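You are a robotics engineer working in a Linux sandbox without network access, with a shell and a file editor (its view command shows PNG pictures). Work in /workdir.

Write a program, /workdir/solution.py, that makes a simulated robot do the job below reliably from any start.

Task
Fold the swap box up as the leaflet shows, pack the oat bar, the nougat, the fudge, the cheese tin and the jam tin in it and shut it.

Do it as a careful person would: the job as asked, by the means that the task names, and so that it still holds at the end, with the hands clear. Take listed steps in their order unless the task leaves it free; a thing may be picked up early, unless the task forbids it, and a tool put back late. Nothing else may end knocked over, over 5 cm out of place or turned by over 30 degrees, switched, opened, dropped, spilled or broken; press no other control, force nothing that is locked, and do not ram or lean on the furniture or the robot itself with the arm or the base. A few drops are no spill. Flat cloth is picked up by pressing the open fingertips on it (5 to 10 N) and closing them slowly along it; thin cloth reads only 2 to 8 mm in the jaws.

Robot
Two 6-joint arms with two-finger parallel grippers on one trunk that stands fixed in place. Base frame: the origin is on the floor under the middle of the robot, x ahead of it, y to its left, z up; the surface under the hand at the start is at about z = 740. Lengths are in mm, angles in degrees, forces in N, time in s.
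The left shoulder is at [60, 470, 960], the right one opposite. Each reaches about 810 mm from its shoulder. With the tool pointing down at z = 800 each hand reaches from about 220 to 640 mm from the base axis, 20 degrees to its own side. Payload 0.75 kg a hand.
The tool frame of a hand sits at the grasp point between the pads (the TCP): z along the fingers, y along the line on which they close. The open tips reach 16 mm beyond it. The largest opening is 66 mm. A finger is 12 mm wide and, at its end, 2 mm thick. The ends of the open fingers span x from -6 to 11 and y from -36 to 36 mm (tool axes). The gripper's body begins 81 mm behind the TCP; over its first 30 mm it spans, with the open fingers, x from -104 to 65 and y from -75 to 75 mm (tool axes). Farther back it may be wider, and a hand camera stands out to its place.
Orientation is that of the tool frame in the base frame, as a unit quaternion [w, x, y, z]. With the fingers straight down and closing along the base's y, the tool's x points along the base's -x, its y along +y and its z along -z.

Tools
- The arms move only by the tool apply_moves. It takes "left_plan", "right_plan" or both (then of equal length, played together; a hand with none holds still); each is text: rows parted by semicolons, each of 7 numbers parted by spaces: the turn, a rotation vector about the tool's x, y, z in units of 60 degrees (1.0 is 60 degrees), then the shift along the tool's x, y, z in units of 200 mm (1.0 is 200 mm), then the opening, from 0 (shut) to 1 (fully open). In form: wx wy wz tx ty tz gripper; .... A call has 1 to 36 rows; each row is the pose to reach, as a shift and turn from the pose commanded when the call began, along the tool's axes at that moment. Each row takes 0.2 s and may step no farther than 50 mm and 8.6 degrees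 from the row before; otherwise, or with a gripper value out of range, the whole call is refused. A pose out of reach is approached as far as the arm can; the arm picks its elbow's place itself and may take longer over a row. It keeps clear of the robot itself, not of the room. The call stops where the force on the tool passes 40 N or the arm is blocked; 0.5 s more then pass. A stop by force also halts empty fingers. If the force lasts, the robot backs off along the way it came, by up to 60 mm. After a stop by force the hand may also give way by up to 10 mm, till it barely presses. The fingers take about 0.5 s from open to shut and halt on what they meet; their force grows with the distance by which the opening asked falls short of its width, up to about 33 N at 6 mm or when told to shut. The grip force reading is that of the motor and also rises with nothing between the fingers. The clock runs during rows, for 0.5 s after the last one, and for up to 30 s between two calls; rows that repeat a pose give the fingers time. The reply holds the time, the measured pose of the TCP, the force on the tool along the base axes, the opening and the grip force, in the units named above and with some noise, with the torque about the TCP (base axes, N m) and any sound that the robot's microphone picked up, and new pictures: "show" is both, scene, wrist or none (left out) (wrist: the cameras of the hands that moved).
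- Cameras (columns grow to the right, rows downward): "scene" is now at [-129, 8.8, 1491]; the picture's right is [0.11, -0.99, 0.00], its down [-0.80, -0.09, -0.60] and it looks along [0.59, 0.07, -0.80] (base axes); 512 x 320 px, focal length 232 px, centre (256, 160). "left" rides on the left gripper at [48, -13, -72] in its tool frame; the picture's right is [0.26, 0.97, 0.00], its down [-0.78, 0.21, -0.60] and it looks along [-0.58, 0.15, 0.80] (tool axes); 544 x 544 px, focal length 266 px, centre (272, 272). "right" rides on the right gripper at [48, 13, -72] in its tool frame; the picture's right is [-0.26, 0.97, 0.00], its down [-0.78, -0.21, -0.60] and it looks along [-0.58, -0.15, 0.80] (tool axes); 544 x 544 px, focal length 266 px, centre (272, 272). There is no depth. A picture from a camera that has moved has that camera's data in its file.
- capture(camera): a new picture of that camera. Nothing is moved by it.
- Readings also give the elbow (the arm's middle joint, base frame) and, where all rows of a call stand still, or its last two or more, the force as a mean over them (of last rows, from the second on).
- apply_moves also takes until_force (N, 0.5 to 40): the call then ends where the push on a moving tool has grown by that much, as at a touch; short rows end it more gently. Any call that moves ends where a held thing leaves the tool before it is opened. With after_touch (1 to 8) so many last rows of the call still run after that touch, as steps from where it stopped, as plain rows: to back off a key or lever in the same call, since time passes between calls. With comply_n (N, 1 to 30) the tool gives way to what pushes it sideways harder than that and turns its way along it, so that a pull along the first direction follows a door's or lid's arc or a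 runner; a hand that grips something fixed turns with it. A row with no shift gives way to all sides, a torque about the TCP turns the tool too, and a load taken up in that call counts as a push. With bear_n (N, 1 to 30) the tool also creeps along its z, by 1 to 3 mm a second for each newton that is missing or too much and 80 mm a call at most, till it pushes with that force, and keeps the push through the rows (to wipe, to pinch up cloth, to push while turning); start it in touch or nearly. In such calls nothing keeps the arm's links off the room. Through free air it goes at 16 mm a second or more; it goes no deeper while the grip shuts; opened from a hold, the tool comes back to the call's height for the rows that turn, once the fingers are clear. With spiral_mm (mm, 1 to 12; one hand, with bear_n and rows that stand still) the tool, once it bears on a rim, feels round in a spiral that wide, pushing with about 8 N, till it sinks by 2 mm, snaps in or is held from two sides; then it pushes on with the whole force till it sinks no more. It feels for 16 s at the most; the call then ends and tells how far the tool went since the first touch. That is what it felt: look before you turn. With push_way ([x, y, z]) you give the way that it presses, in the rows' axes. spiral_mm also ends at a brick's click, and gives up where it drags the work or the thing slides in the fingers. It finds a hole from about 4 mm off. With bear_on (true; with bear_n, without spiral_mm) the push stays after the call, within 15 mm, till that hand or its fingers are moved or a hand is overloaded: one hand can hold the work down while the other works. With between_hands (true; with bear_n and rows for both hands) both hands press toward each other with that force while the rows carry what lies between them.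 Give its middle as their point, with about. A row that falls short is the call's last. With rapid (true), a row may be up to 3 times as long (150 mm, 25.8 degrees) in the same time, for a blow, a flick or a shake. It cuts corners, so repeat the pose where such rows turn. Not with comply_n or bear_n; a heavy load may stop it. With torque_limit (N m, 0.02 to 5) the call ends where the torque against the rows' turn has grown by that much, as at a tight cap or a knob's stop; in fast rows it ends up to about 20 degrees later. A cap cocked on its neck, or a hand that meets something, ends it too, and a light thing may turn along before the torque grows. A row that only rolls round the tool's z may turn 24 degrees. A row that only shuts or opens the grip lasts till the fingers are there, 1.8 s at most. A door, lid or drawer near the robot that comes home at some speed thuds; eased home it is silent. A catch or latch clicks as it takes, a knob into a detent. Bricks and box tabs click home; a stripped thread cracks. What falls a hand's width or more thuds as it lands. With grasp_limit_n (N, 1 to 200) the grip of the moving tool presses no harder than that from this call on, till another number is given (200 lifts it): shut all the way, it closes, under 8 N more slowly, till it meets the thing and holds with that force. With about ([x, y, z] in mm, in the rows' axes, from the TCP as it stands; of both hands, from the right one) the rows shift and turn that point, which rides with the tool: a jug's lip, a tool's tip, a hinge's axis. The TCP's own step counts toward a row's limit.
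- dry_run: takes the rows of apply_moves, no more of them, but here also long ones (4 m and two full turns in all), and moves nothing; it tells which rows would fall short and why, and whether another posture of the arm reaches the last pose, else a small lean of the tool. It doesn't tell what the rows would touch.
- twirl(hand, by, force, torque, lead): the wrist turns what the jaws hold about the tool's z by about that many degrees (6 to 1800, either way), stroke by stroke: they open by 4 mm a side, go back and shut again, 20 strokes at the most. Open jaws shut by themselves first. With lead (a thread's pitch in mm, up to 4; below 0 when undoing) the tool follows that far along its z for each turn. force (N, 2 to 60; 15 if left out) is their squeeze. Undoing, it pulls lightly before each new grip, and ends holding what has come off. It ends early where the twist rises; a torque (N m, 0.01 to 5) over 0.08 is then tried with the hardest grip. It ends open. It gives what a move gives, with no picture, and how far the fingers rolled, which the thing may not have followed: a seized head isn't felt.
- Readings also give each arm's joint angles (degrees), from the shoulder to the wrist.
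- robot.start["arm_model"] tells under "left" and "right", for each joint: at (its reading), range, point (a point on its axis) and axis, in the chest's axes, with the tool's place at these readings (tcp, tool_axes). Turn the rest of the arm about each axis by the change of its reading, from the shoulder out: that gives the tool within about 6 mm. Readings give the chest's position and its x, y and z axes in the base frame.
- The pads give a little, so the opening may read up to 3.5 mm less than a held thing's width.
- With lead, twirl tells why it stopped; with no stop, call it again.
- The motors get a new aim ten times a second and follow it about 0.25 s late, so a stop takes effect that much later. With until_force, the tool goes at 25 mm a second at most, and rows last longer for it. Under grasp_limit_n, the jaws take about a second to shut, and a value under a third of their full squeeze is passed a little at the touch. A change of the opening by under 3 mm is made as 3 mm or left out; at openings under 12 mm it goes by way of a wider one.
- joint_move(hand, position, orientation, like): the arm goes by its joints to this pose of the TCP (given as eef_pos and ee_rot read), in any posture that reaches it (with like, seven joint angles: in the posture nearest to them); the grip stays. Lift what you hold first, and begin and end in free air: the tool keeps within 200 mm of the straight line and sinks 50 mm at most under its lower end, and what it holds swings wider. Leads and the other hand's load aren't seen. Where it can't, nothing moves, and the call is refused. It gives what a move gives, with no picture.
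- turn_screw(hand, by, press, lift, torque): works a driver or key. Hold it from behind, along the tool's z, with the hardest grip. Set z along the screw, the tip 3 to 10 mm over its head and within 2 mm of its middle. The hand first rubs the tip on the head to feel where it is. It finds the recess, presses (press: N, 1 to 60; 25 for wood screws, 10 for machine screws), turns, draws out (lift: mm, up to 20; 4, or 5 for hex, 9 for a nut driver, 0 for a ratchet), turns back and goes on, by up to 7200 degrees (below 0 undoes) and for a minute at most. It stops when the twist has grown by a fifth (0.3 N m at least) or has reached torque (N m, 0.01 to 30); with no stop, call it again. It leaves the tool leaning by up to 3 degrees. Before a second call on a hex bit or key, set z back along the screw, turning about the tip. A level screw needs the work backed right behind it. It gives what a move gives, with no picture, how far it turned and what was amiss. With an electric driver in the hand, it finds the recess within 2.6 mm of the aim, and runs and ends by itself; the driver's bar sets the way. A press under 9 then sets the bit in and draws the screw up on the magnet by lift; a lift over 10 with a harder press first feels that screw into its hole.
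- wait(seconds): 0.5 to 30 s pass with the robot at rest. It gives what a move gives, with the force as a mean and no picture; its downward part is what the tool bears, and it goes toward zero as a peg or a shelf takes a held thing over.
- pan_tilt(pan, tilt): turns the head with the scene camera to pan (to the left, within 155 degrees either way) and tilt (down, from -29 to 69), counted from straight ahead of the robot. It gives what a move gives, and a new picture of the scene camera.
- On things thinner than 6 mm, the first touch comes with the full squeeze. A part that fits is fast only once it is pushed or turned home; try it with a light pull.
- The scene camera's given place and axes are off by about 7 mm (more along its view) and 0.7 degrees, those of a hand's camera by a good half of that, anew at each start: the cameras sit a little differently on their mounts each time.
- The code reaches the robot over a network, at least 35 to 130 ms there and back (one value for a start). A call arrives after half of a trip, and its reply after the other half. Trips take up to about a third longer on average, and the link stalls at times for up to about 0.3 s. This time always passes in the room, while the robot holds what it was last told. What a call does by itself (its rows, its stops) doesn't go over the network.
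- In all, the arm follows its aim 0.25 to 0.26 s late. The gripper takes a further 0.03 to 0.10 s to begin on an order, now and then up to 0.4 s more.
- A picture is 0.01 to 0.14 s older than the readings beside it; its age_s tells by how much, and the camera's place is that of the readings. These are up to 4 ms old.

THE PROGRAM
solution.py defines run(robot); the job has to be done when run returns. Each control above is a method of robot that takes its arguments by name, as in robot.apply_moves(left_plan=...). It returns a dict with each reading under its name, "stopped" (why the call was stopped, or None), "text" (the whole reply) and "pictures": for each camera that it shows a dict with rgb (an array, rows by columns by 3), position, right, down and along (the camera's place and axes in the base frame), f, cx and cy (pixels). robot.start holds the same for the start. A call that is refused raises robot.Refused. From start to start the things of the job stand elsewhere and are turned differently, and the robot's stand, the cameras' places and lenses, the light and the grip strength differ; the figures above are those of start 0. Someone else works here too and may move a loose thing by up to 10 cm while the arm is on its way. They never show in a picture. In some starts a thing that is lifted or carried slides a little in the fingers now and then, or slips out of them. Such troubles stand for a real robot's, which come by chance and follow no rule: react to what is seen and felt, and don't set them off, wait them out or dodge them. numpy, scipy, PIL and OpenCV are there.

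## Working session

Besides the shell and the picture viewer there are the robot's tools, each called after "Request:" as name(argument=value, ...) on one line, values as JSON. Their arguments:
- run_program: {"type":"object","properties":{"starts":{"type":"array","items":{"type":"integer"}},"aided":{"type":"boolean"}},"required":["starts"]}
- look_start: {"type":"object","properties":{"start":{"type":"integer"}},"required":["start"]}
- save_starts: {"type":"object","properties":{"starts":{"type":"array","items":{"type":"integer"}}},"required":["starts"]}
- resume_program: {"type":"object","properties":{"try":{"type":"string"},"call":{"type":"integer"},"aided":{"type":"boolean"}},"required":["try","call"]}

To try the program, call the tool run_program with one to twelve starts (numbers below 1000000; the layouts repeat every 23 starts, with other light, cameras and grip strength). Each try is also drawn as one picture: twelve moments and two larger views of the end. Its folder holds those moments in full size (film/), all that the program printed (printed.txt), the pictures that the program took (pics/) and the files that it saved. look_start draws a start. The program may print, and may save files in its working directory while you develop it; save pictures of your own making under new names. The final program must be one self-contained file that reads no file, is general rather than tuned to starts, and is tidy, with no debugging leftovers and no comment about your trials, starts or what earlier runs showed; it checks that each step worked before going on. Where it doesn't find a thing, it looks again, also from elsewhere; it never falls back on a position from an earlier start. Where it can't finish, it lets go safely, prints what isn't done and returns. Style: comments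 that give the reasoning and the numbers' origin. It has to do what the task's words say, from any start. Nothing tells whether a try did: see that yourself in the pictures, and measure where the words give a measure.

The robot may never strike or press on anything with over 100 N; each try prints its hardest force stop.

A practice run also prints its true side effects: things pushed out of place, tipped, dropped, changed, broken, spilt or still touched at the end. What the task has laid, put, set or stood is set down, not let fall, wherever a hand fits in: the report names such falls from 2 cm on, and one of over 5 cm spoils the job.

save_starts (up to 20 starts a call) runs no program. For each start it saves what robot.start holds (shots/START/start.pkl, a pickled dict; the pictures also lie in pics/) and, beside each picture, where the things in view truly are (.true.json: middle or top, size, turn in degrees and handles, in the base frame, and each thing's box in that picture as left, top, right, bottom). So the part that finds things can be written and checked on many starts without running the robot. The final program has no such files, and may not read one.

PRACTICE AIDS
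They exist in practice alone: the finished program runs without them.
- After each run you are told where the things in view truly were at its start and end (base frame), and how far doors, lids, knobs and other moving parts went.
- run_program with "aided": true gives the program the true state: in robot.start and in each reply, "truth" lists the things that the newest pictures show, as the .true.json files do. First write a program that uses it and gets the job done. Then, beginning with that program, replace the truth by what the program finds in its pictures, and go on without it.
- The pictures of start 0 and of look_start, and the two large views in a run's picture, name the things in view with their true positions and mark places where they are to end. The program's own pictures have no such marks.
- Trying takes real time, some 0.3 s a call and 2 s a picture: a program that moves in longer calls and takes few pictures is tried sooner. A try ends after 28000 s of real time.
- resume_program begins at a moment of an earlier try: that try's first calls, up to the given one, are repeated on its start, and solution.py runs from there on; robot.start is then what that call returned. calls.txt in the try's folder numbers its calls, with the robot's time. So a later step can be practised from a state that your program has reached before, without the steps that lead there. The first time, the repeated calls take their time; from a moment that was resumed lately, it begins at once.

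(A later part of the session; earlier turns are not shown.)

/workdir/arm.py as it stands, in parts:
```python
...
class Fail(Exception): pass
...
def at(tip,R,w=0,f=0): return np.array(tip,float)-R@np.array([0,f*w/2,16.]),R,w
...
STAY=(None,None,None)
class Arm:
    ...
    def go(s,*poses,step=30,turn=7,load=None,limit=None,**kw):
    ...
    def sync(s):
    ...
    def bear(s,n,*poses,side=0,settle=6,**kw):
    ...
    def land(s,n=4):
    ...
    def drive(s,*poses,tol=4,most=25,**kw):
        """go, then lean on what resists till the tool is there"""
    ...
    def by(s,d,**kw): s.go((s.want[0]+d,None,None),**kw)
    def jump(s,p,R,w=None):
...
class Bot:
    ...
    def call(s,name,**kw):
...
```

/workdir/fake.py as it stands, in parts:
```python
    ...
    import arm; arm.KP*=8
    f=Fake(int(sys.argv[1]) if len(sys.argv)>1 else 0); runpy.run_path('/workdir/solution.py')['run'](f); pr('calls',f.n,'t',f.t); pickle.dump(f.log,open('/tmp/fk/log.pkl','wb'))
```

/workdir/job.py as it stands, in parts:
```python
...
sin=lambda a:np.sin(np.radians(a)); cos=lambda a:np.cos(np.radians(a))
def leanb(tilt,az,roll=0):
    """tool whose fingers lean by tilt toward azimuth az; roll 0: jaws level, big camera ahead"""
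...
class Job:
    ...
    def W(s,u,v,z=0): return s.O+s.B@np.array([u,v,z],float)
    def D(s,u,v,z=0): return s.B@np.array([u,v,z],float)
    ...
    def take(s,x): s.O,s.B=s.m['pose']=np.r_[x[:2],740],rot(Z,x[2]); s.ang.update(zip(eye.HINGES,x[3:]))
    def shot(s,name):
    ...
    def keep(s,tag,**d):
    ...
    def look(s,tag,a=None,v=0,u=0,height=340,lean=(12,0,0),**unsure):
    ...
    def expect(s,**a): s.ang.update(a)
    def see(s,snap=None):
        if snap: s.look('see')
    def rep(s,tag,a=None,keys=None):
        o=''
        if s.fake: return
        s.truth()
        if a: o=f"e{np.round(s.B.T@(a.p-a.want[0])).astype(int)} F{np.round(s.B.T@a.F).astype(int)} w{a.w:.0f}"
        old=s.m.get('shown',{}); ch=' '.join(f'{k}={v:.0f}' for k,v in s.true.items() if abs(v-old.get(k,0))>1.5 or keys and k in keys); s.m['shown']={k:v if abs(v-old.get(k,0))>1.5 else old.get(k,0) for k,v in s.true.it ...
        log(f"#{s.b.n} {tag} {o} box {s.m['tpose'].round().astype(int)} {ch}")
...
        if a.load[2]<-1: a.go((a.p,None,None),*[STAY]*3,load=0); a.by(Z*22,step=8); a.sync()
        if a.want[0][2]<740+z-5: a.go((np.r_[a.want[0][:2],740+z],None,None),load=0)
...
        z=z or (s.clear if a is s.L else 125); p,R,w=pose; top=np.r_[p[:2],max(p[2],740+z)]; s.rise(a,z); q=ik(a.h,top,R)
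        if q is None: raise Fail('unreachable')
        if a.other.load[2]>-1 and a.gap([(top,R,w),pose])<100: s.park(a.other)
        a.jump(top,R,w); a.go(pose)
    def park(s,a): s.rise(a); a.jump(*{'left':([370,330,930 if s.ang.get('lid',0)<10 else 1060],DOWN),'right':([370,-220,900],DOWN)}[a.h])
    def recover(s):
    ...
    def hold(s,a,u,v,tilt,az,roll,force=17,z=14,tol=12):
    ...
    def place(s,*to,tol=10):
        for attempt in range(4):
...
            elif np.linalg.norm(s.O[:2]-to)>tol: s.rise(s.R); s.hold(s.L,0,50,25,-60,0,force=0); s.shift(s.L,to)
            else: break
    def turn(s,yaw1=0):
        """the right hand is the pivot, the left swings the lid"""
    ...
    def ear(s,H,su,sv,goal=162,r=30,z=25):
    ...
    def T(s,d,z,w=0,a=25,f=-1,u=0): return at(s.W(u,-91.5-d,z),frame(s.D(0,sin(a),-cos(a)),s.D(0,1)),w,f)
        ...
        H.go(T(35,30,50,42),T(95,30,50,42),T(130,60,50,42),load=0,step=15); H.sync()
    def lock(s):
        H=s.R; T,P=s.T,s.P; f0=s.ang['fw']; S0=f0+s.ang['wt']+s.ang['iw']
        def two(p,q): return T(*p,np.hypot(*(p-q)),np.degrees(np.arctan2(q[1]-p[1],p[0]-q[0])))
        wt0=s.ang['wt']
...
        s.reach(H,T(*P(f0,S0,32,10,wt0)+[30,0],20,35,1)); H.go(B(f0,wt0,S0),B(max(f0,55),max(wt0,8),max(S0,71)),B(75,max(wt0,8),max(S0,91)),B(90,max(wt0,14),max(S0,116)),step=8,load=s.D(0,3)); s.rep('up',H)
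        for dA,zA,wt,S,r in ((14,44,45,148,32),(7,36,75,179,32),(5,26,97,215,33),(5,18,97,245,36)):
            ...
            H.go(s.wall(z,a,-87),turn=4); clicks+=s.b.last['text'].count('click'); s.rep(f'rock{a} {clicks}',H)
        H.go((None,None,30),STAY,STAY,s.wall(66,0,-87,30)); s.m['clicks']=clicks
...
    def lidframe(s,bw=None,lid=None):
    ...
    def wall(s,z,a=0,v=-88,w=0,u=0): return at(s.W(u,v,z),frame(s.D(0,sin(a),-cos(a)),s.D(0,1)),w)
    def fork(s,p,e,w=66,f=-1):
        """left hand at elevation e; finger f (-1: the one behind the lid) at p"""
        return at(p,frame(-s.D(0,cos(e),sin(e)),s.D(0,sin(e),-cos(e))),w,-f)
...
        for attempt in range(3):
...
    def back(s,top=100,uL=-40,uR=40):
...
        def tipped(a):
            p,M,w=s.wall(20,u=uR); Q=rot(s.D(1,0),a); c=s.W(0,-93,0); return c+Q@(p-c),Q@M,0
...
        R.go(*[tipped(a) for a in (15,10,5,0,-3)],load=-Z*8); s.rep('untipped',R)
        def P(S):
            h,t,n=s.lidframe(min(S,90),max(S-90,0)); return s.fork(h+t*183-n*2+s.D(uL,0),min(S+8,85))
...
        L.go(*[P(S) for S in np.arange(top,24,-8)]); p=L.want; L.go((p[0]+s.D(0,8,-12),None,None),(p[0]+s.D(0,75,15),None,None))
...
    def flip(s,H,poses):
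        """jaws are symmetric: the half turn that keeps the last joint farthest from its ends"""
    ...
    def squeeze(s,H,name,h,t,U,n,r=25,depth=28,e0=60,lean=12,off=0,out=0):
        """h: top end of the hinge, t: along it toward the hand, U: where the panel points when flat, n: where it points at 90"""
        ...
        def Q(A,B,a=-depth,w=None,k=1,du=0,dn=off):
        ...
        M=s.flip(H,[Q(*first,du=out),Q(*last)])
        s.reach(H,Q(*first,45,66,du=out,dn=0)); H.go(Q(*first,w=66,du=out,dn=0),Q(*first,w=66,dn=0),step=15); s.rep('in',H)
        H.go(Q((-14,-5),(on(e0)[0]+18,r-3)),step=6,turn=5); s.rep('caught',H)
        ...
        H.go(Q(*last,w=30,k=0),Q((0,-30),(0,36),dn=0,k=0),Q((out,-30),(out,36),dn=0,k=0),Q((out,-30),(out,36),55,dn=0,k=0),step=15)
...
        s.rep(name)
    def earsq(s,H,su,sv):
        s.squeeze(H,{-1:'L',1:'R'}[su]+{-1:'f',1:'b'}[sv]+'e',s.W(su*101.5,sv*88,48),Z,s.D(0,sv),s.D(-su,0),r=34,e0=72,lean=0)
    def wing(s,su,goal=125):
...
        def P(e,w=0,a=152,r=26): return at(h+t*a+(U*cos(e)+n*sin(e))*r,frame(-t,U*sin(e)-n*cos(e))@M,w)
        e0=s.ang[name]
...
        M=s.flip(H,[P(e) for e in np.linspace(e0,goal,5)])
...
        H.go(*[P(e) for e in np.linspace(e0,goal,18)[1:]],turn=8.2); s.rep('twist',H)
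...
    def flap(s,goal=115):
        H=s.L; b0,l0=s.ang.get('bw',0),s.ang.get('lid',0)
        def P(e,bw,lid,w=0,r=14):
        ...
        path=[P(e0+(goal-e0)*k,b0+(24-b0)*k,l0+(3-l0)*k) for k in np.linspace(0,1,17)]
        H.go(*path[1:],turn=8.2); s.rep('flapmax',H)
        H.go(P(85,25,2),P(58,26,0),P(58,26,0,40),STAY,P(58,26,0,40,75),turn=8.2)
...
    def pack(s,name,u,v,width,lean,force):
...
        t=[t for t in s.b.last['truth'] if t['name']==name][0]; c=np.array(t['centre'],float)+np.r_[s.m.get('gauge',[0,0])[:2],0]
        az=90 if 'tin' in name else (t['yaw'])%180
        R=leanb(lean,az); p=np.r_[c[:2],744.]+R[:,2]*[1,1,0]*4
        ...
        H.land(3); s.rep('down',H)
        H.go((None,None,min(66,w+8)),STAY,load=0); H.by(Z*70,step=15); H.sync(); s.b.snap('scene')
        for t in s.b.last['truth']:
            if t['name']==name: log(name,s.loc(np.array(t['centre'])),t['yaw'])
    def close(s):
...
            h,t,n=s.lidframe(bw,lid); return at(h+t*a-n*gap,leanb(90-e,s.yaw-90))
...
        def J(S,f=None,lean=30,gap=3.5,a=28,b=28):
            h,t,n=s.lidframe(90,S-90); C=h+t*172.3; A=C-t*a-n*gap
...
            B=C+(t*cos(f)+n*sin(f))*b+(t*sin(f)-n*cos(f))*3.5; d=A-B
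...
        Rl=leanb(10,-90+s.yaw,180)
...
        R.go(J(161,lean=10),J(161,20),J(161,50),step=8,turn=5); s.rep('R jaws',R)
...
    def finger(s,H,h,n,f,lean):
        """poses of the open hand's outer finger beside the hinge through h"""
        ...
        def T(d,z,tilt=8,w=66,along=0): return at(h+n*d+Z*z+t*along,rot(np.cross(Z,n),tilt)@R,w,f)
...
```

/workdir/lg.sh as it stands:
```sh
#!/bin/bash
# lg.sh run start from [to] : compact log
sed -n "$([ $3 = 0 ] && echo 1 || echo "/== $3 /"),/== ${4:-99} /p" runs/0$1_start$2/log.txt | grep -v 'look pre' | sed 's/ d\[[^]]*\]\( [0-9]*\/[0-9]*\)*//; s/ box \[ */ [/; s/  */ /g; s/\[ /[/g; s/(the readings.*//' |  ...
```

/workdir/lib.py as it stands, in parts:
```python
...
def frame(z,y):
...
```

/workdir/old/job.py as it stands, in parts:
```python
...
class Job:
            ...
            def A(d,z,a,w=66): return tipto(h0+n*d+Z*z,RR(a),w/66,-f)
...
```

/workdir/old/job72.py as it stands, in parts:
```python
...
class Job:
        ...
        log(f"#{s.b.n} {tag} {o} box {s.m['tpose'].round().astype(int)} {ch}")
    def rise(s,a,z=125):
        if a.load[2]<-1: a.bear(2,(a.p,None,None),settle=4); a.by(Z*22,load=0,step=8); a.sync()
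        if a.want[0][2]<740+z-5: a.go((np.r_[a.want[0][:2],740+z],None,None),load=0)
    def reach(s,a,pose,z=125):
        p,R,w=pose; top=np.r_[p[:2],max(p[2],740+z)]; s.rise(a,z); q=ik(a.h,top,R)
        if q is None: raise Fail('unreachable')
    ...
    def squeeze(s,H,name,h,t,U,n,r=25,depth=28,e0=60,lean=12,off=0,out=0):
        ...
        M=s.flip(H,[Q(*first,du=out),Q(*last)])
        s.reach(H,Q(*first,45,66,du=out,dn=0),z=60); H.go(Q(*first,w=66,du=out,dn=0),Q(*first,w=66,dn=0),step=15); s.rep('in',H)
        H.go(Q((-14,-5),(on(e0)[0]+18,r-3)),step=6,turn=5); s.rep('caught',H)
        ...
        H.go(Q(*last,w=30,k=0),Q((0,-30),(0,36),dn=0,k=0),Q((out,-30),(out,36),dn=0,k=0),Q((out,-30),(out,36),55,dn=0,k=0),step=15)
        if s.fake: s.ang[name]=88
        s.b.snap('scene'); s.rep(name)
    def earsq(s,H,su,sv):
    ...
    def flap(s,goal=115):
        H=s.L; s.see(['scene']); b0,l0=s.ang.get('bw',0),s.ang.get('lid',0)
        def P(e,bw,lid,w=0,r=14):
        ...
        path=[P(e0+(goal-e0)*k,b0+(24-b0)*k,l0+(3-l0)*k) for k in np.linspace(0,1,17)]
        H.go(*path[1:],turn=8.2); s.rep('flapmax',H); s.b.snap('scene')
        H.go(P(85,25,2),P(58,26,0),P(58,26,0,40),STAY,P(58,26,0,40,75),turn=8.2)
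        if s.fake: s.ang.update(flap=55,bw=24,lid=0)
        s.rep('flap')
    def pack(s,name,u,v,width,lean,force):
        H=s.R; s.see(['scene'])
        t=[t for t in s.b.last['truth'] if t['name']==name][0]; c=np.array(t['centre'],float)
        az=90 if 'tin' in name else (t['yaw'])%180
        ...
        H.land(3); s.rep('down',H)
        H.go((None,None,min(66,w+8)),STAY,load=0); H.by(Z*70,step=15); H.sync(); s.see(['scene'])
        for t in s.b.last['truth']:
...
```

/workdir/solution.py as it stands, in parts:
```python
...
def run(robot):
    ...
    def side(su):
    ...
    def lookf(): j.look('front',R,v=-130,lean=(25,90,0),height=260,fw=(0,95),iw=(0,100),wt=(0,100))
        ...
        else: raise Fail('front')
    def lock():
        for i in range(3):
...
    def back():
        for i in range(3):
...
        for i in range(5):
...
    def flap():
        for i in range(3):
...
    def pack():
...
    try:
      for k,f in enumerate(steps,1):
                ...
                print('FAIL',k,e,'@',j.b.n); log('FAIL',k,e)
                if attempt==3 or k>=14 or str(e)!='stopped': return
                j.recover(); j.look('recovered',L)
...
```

Request:
resume_program(try="075_start3", call=451, aided=true)

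```text
start 3: the program ran to its end; ended at 754 s after 49 calls; force stops 0; side effects: swap box is still touched; picture: runs/078_start3/film.png
truly, at the start (base frame, mm): swap box middle [367.0, 98.0, 741.0], turned 4.0 degrees; oat bar middle [361.0, -179.0, 749.0], turned -107.0 degrees; swap box inside top [367.0, 100.0, 743.0], turned 4.0 degrees; nougat middle [462.0, -176.0, 749.0], turned -98.0 degrees; fudge middle [536.0, -118.0, 748.0], turned -63.0 degrees; cheese tin middle [328.0, -335.0, 749.0], turned -85.0 degrees; jam tin middle [451.0, -337.0, 749.0], turned -95.0 degrees; swap box front wall middle [375.0, -18.0, 741.0], turned to -0.0 degrees (shut 90.0, open 0.0); swap box wall top middle [377.0, -46.0, 741.0], turned to -0.0 degrees (shut 90.0, open 0.0); swap box left side middle [241.0, 89.0, 741.0], turned to 0.0 degrees (shut 90.0, open 0.0); swap box inner wall middle [379.0, -73.0, 741.0], turned to 0.0 degrees (shut 90.0, open 0.0); swap box left front ear middle [250.0, -28.0, 741.0], turned to -0.0 degrees (shut 90.0, open 0.0); swap box right side middle [493.0, 107.0, 741.0], turned to 0.0 degrees (shut 90.0, open 0.0); swap box right front ear middle [501.0, -10.0, 741.0], turned to -0.0 degrees (shut 90.0, open 0.0); swap box back wall middle [359.0, 214.0, 741.0], turned to -0.0 degrees (shut 90.0, open 0.0); swap box left back ear middle [233.0, 205.0, 741.0], turned to 0.0 degrees (shut 90.0, open 0.0)
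truly, at the end (base frame, mm): swap box middle [346.0, 63.0, 741.0], turned 1.0 degrees; oat bar middle [359.0, -161.0, 749.0], turned -108.0 degrees; swap box inside top [346.0, 64.0, 743.0], turned 1.0 degrees; nougat middle [462.0, -176.0, 749.0], turned -98.0 degrees; fudge middle [536.0, -118.0, 748.0], turned -63.0 degrees; cheese tin middle [328.0, -335.0, 749.0], turned -85.0 degrees; jam tin middle [451.0, -337.0, 749.0], turned -95.0 degrees; swap box right back ear middle [418.0, 150.0, 766.0], turned to 93.3 degrees (shut 90.0, open 0.0); swap box back wall middle [344.0, 179.0, 742.0], turned to 0.1 degrees (shut 90.0, open 0.0); swap box right side middle [447.0, 64.0, 766.0], turned to 90.5 degrees (shut 90.0, open 0.0); swap box left back ear middle [271.0, 149.0, 766.0], turned to 92.4 degrees (shut 90.0, open 0.0); swap box inner wall middle [347.0, -22.0, 768.0], turned to 98.6 degrees (shut 90.0, open 0.0); swap box left side middle [245.0, 61.0, 766.0], turned to 90.5 degrees (shut 90.0, open 0.0); swap box front wall middle [347.0, -29.0, 766.0], turned to 89.5 degrees (shut 90.0, open 0.0); swap box wall top middle [347.0, -26.0, 791.0], turned to 80.4 degrees (shut 90.0, open 0.0); swap box lid middle [342.0, 290.0, 742.0], turned to -0.1 degrees (shut 90.0, open 0.0)
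truly, parts that move: swap box front wall turns from 90 (shut) to 0 (open) degrees: -0 at the start, -0 to 90.8 on the way, 89.5 at the end; swap box wall top turns from 90 (shut) to 0 (open) degrees: -0 at the start, -0 to 97.9 on the way, 80.4 at the end; swap box left side turns from 90 (shut) to 0 (open) degrees: 0 at the start, 0 to 90.6 on the way, 90.5 at the end; swap box inner wall turns from 90 (shut) to 0 (open) degrees: 0 at the start, 0 to 110.3 on the way, 98.6 at the end; swap box left front ear turns from 90 (shut) to 0 (open) degrees: -0 at the start, -0 to 97.9 on the way, 89.6 at the end; swap box right side turns from 90 (shut) to 0 (open) degrees: 0 at the start, 0 to 90.5 on the way, 90.5 at the end; swap box right front ear turns from 90 (shut) to 0 (open) degrees: -0 at the start, -0 to 97.4 on the way, 89.6 at the end; swap box back wall turns from 90 (shut) to 0 (open) degrees: -0 at the start, -0 to 0.2 on the way, 0.1 at the end
{'Rs': 90, 'Ls': 90, 'Rbe': 93, 'Lbe': 92, 'Rfe': 90, 'Lfe': 90, 'fw': 90, 'wt': 80, 'iw': 99}
```

```bash
cd /workdir; ./lg.sh 78 3 0
```

```text
#363 dragged [1.9 -2.4 0.1] e[0 0 0] F[-2 8 10] w0 [340 64 0] fw=31
#364 look shifted [340 62 0] 
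#375 up e[0 1 2] F[-1 -5 5] w40 [344 63 1] fw=91 wt=12 iw=10
#377 roll148 e[-1 2 2] F[-3 -5 7] w55 [344 63 1] Rfe=97 wt=41 iw=13
#378 roll179 e[-1 -1 1] F[-4 -5 5] w50 [344 63 1] Rfe=96 Lfe=98 wt=72
#379 roll215 e[1 -1 2] F[-4 -5 6] w41 [344 63 1] Rs=90 Rfe=90 Lfe=91 fw=88 wt=98 iw=25
#381 roll245 e[3 -1 1] F[-3 -2 6] w29 [344 63 1] iw=58
#387 squeezed e[2 -3 0] F[-3 -10 8] w9 [345 63 1] fw=90 wt=70 iw=110
#388 rock6 0 e[2 1 0] F[7 12 -5] w9 [345 63 1] 
#389 rock-10 0 e[3 -1 0] F[-9 -19 5] w10 [346 63 1] wt=77 iw=103
#390 rock6 0 e[3 1 0] F[8 14 -5] w9 [346 63 1] 
 ! 391 heard: click, click
#391 rock-10 2 e[3 -1 0] F[-9 -19 6] w10 [346 63 1] wt=80 iw=100
#397 look front [346 63 1] Ls=90
== 9 @ 397
```

```bash
cd /workdir
python3 - <<'E'
s=open('job.py').read()
a=s.index("    def twist_front("); b=s.index("    def lock(s):"); s=s[:a]+s[b:]
s=s.replace("B=lambda fw,wt,S,a=35,off=2.5:T(*P(fw,S,32,off,wt),40,a,1)","B=lambda fw,wt,S:T(*P(fw,S,32,2.5,wt),20+fw/3,35,1)").replace("+[35,0],40,35,1)","+[30,0],20,35,1)")
s=s.replace("s.wall(75,0,-87,30)); s.m['clicks']=clicks","s.wall(66,0,-87,30)); s.m['clicks']=clicks\n        if clicks>=2 or s.fake: H.go(s.wall(64,0,-86),STAY,s.wall(56,0,-86)); H.land(8); s.rep('on top',H); H.bear(20,settle=8); s.rep('seated',H); s.rise(H)")
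s=s.replace("    def rise(s,a,z=125):\n","    clear=property(lambda s:125 if s.ang['bw']<10 else 215)\n    def rise(s,a,z=None):\n        z=z or (s.clear if a is s.L else 125)\n")
s=s.replace("    def reach(s,a,pose,z=125):\n        p,R,w=pose;","    def reach(s,a,pose,z=None):\n        z=z or (s.clear if a is s.L else 125); p,R,w=pose;")
s=s.replace("du=out,dn=0),z=60)","du=out,dn=0))")
s=s.replace("            if abs(s.yaw-2)>5: s.hold(s.R,0,-58,40,90,-70,force=8); s.turn(2)","            if abs(s.yaw-2)>5 and s.ang['fw']<20: s.hold(s.R,0,-58,40,90,-70,force=8); s.turn(2)")
a=s.index("    def back("); b=s.index("    def flip(")
s=s[:a]+'''    def grip_wall(s,u=0):
        s.rise(s.L); s.reach(s.R,s.wall(20,w=28,u=u)); s.R.go(s.wall(20,u=u),STAY,STAY,limit=200); s.rep('gripped',s.R)
    def free_wall(s): s.R.go(load=0); s.R.go((None,None,26),STAY,STAY); s.rise(s.R)
    def carry(s,x,y,yaw=0):
        for attempt in range(3):
            if np.linalg.norm(s.O[:2]-(x,y))<10 and abs(s.yaw-yaw)<4: break
            s.grip_wall(); s.take(np.r_[x,y,yaw,s.x[3:]]); s.R.go(s.wall(21),step=10,turn=2); s.rep('carried',s.R); s.free_wall(); s.look('carried',s.L,v=60)
    def back(s,top=100,uL=-40,uR=40):
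        L,R=s.L,s.R; s.park(L); s.grip_wall(uR)
        def tipped(a):
            p,M,w=s.wall(20,u=uR); Q=rot(s.D(1,0),a); c=s.W(0,-93,0); return c+Q@(p-c),Q@M,0
        L.go((np.r_[L.want[0][:2],1060],None,None)); R.go(*[tipped(a) for a in (5,10,15,20)]); s.rep('tipped',R)
        p=s.W(uL,300,98); s.reach(L,s.fork(p+s.D(0,cos(35),sin(35))*60,35),z=250); L.go(s.fork(p,35)); s.rep('forked',L)
        R.go(*[tipped(a) for a in (15,10,5,0,-3)],load=-Z*8); s.rep('untipped',R)
        def P(S):
            h,t,n=s.lidframe(min(S,90),max(S-90,0)); return s.fork(h+t*183-n*2+s.D(uL,0),min(S+8,85))
        L.go(*[P(S) for S in np.arange(30,top+1,5)]); s.b.snap('scene'); s.rep('raised',L)
        L.go(*[P(S) for S in np.arange(top,24,-8)]); p=L.want; L.go((p[0]+s.D(0,8,-12),None,None),(p[0]+s.D(0,75,15),None,None))
        R.go(tipped(0),load=0); s.ang.update(bw=26,lid=0); s.free_wall()
'''+s[b:]
a=s.index("    def wing("); b=s.index("    def flap(")
s=s[:a]+'''    def wing(s,su,goal=125):
        H=s.L; name={-1:'Lw',1:'Rw'}[su]; h,t,n=s.lidframe(); U=s.D(su,0); h=h+U*96; M=np.eye(3)
        def P(e,w=0,a=152,r=26): return at(h+t*a+(U*cos(e)+n*sin(e))*r,frame(-t,U*sin(e)-n*cos(e))@M,w)
        e0=s.ang[name]
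        if e0>45: return s.squeeze(H,name,h+t*170,t,U,n,off=10,out=24,lean=3)
        M=s.flip(H,[P(e) for e in np.linspace(e0,goal,5)])
        s.reach(H,P(e0,66,215)); H.go(P(e0,66),P(e0),STAY,STAY,step=15,limit=200); s.rep('pinched',H)
        H.go(*[P(e) for e in np.linspace(e0,goal,18)[1:]],turn=8.2); s.rep('twist',H)
        H.go(*[P(e) for e in np.linspace(goal,70,8)[1:]],P(70,30),STAY,P(70,30,235),turn=8.2); s.ang[name]=65
'''+s[b:]
s=s.replace("        if s.fake: s.ang[name]=88\n","        s.ang[name]=92\n")
s=s.replace("H=s.L; s.see(['scene']); b0,l0","H=s.L; b0,l0").replace("s.rep('flapmax',H); s.b.snap('scene')","s.rep('flapmax',H)").replace("        if s.fake: s.ang.update(flap=55,bw=24,lid=0)\n        s.rep('flap')","        s.ang.update(flap=55)")
a=s.index("    def close(s):"); b=s.index("    def finger(")
s=s[:a]+'''    def close(s):
        L,R=s.L,s.R; b0,l0=s.ang['bw'],s.ang['lid']
        def snap(tag,a):
            shots=[s.shot(n) for n in ('scene','right')]
            if not s.fake: s.keep('close',shots=shots,x=s.x,unsure={})
            s.rep(tag,a)
        s.park(L); s.grip_wall()
        def U(bw,lid,e,a,gap=3):
            h,t,n=s.lidframe(bw,lid); return at(h+t*a-n*gap,leanb(90-e,s.yaw-90))
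        p=U(b0,l0,22,152,12); s.reach(L,(p[0]+s.D(0,55,15),*p[1:])); L.go(p); R.go(load=-Z*4); s.rep('behind',L)
        L.go(*[U(b0+(90-b0)*k,l0+(8-l0)*k,22+4*k,152-12*k) for k in np.linspace(0,1,10)],U(90,18,28,140),step=12); snap('bw up',L)
        R.go(s.T(2,20,32,0),STAY,*[s.T(2+a/60,20+a*.3,32,a) for a in (15,30,45,55)],load=0); snap('backstop',R)
        L.go(*[U(90,l,26+l/4,a) for l,a in ((28,138),(40,132),(50,120),(60,105))],step=10); snap('lowered',L)
        R.by(s.D(0,-70,10)); L.go(U(90,66,42,100),step=5); snap('R out',L)
        def J(S,f=None,lean=30,gap=3.5,a=28,b=28):
            h,t,n=s.lidframe(90,S-90); C=h+t*172.3; A=C-t*a-n*gap
            if f is None: return at(A,frame(s.D(0,sin(lean),-cos(lean)),s.D(0,1)))
            B=C+(t*cos(f)+n*sin(f))*b+(t*sin(f)-n*cos(f))*3.5; d=A-B
            return at((A+B)/2,frame(np.cross(d,s.D(1,0)),d),np.linalg.norm(d))
        R.go(at(s.W(0,-150,160),J(156)[1]),J(156,gap=35),J(161),step=20); snap('R on lid',R)
        L.go(U(90,66,42,100,gap=50),at(s.W(0,135,110),L.want[1])); s.rep('L off',R)
        Rl=leanb(10,-90+s.yaw,180)
        L.jump(*at(s.W(0,135,110),Rl,66)); L.go(at(s.W(0,125,12),Rl,66),at(s.W(0,100,12),Rl,66),step=15); L.land(8); L.go(load=s.D(0,-5,-18)); snap('L stop',L)
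        R.go(J(161,lean=10),J(161,20),J(161,50),step=8,turn=5); s.rep('R jaws',R)
        R.drive(*[J(161,f) for f in (65,80,95,112)],step=5,turn=5,load=s.D(0,8),most=20); snap('flap in',R)
        R.go(J(166,112),J(171,112),step=4); snap('down',R)
        R.go(J(171,90),J(172,55),J(173,30),step=5,turn=5,load=0); snap('B out',R)
        R.go(J(176,10),J(179,0),step=5); R.land(12); snap('pressed',R)
        R.bear(20); s.rep('pressed20',R)
        s.rise(R); s.rise(L); s.ang.update(bw=90,lid=90,flap=90); s.look('shut',L); s.b.call('wait',seconds=30); snap('later',R)
'''+s[b:]
s=s.replace("H=s.R; s.see(['scene'])\n        t=[t for t in s.b.last['truth']","H=s.R; s.b.snap('scene')\n        t=[t for t in s.b.last['truth']").replace("H.sync(); s.see(['scene'])","H.sync(); s.b.snap('scene')")
s=s.replace("c=np.array(t['centre'],float)\n","c=np.array(t['centre'],float)+np.r_[s.m.get('gauge',[0,0])[:2],0]\n")
open('job.py','w').write(s)
s=open('solution.py').read()
a=s.index("    def top():"); b=s.index("    try:\n      for k")
s=s[:a]+'''    def lock():
        for i in range(3):
            j.place(335,100); j.hold(*H2); j.look('pre'); j.lock(); j.expect(fw=90,wt=90,iw=90); lookf()
            if A['fw']>80: break
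        else: raise Fail('lock')
    def lookb(**k): j.look('lid',L,v=190,height=420,lean=(15,-20,0),bw=(0,50),**k)
    def back():
        for i in range(3):
            if A['bw']>18: break
            j.carry(400,50); j.back(); lookb()
        else: raise Fail('back')
    def wing(su):
        k=LR[su]+'w'
        for i in range(5):
            if A[k]>=85: break
            j.hold(*H3,force=20); lookb(); j.wing(su); lookb(**{k:(0,110)})
        else: raise Fail('wing')
    def flap():
        for i in range(3):
            if A['flap']>35: break
            j.hold(*H3,force=20); j.flap(); lookb(flap=(0,90))
        else: raise Fail('flap')
    def pack():
        j.rise(R); j.carry(335,55); j.park(L); j.park(R)
        for a in [('oat bar',-54,35,34,22,5),('nougat',52,36,32,30,5),('fudge',0,44,40,27,5),('cheese tin',-45,-44,52,0,10),('jam tin',45,-45,52,12,10)]: j.pack(*a)
        j.park(R); lookb()
    steps=[j.calibrate,lambda:side(1),lambda:side(-1),lambda:ear(-1,1),lambda:ear(-1,-1),lambda:ear(1,1),lambda:ear(1,-1),front,lock,back,lambda:wing(1),lambda:wing(-1),flap,pack,j.close]
'''+s[b:]
s=s.replace("k>=9 or","k>=14 or")
open('solution.py','w').write(s)
E
python3 fake.py 3
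```

```text
  WARN call 120 edge hands [13. 21. 19.]
  WARN call 360 lock joint right [63. 69. 31. -6. 89. 59.]
  WARN call 419 wing parts left 55.0
  WARN call 432 squeeze parts left 49.0
  WARN call 461 squeeze parts left 53.0
  WARN call 559 close parts left 51.0
calls 592 t 1034.4000000000685
```

```bash
cd /workdir && ls && wc -l *.py
```

```text
__pycache__
arm.py
chain.py
cn.py
ctl.py
eye.py
fake.py
fit.py
full.py
geo.py
hist.py
job.py
lg.sh
lib.py
lidchain.py
lidh.py
model.py
mont.py
old
opt.py
pics
resume.txt
runs
shots
solution.py
start0
vis.py
  126 arm.py
   27 chain.py
    7 cn.py
  112 ctl.py
  179 eye.py
   61 fake.py
   27 fit.py
   26 full.py
   16 geo.py
   10 hist.py
  311 job.py
  120 lib.py
   19 lidchain.py
   11 lidh.py
   32 model.py
   14 mont.py
   28 opt.py
   72 solution.py
   24 vis.py
 1222 total
```

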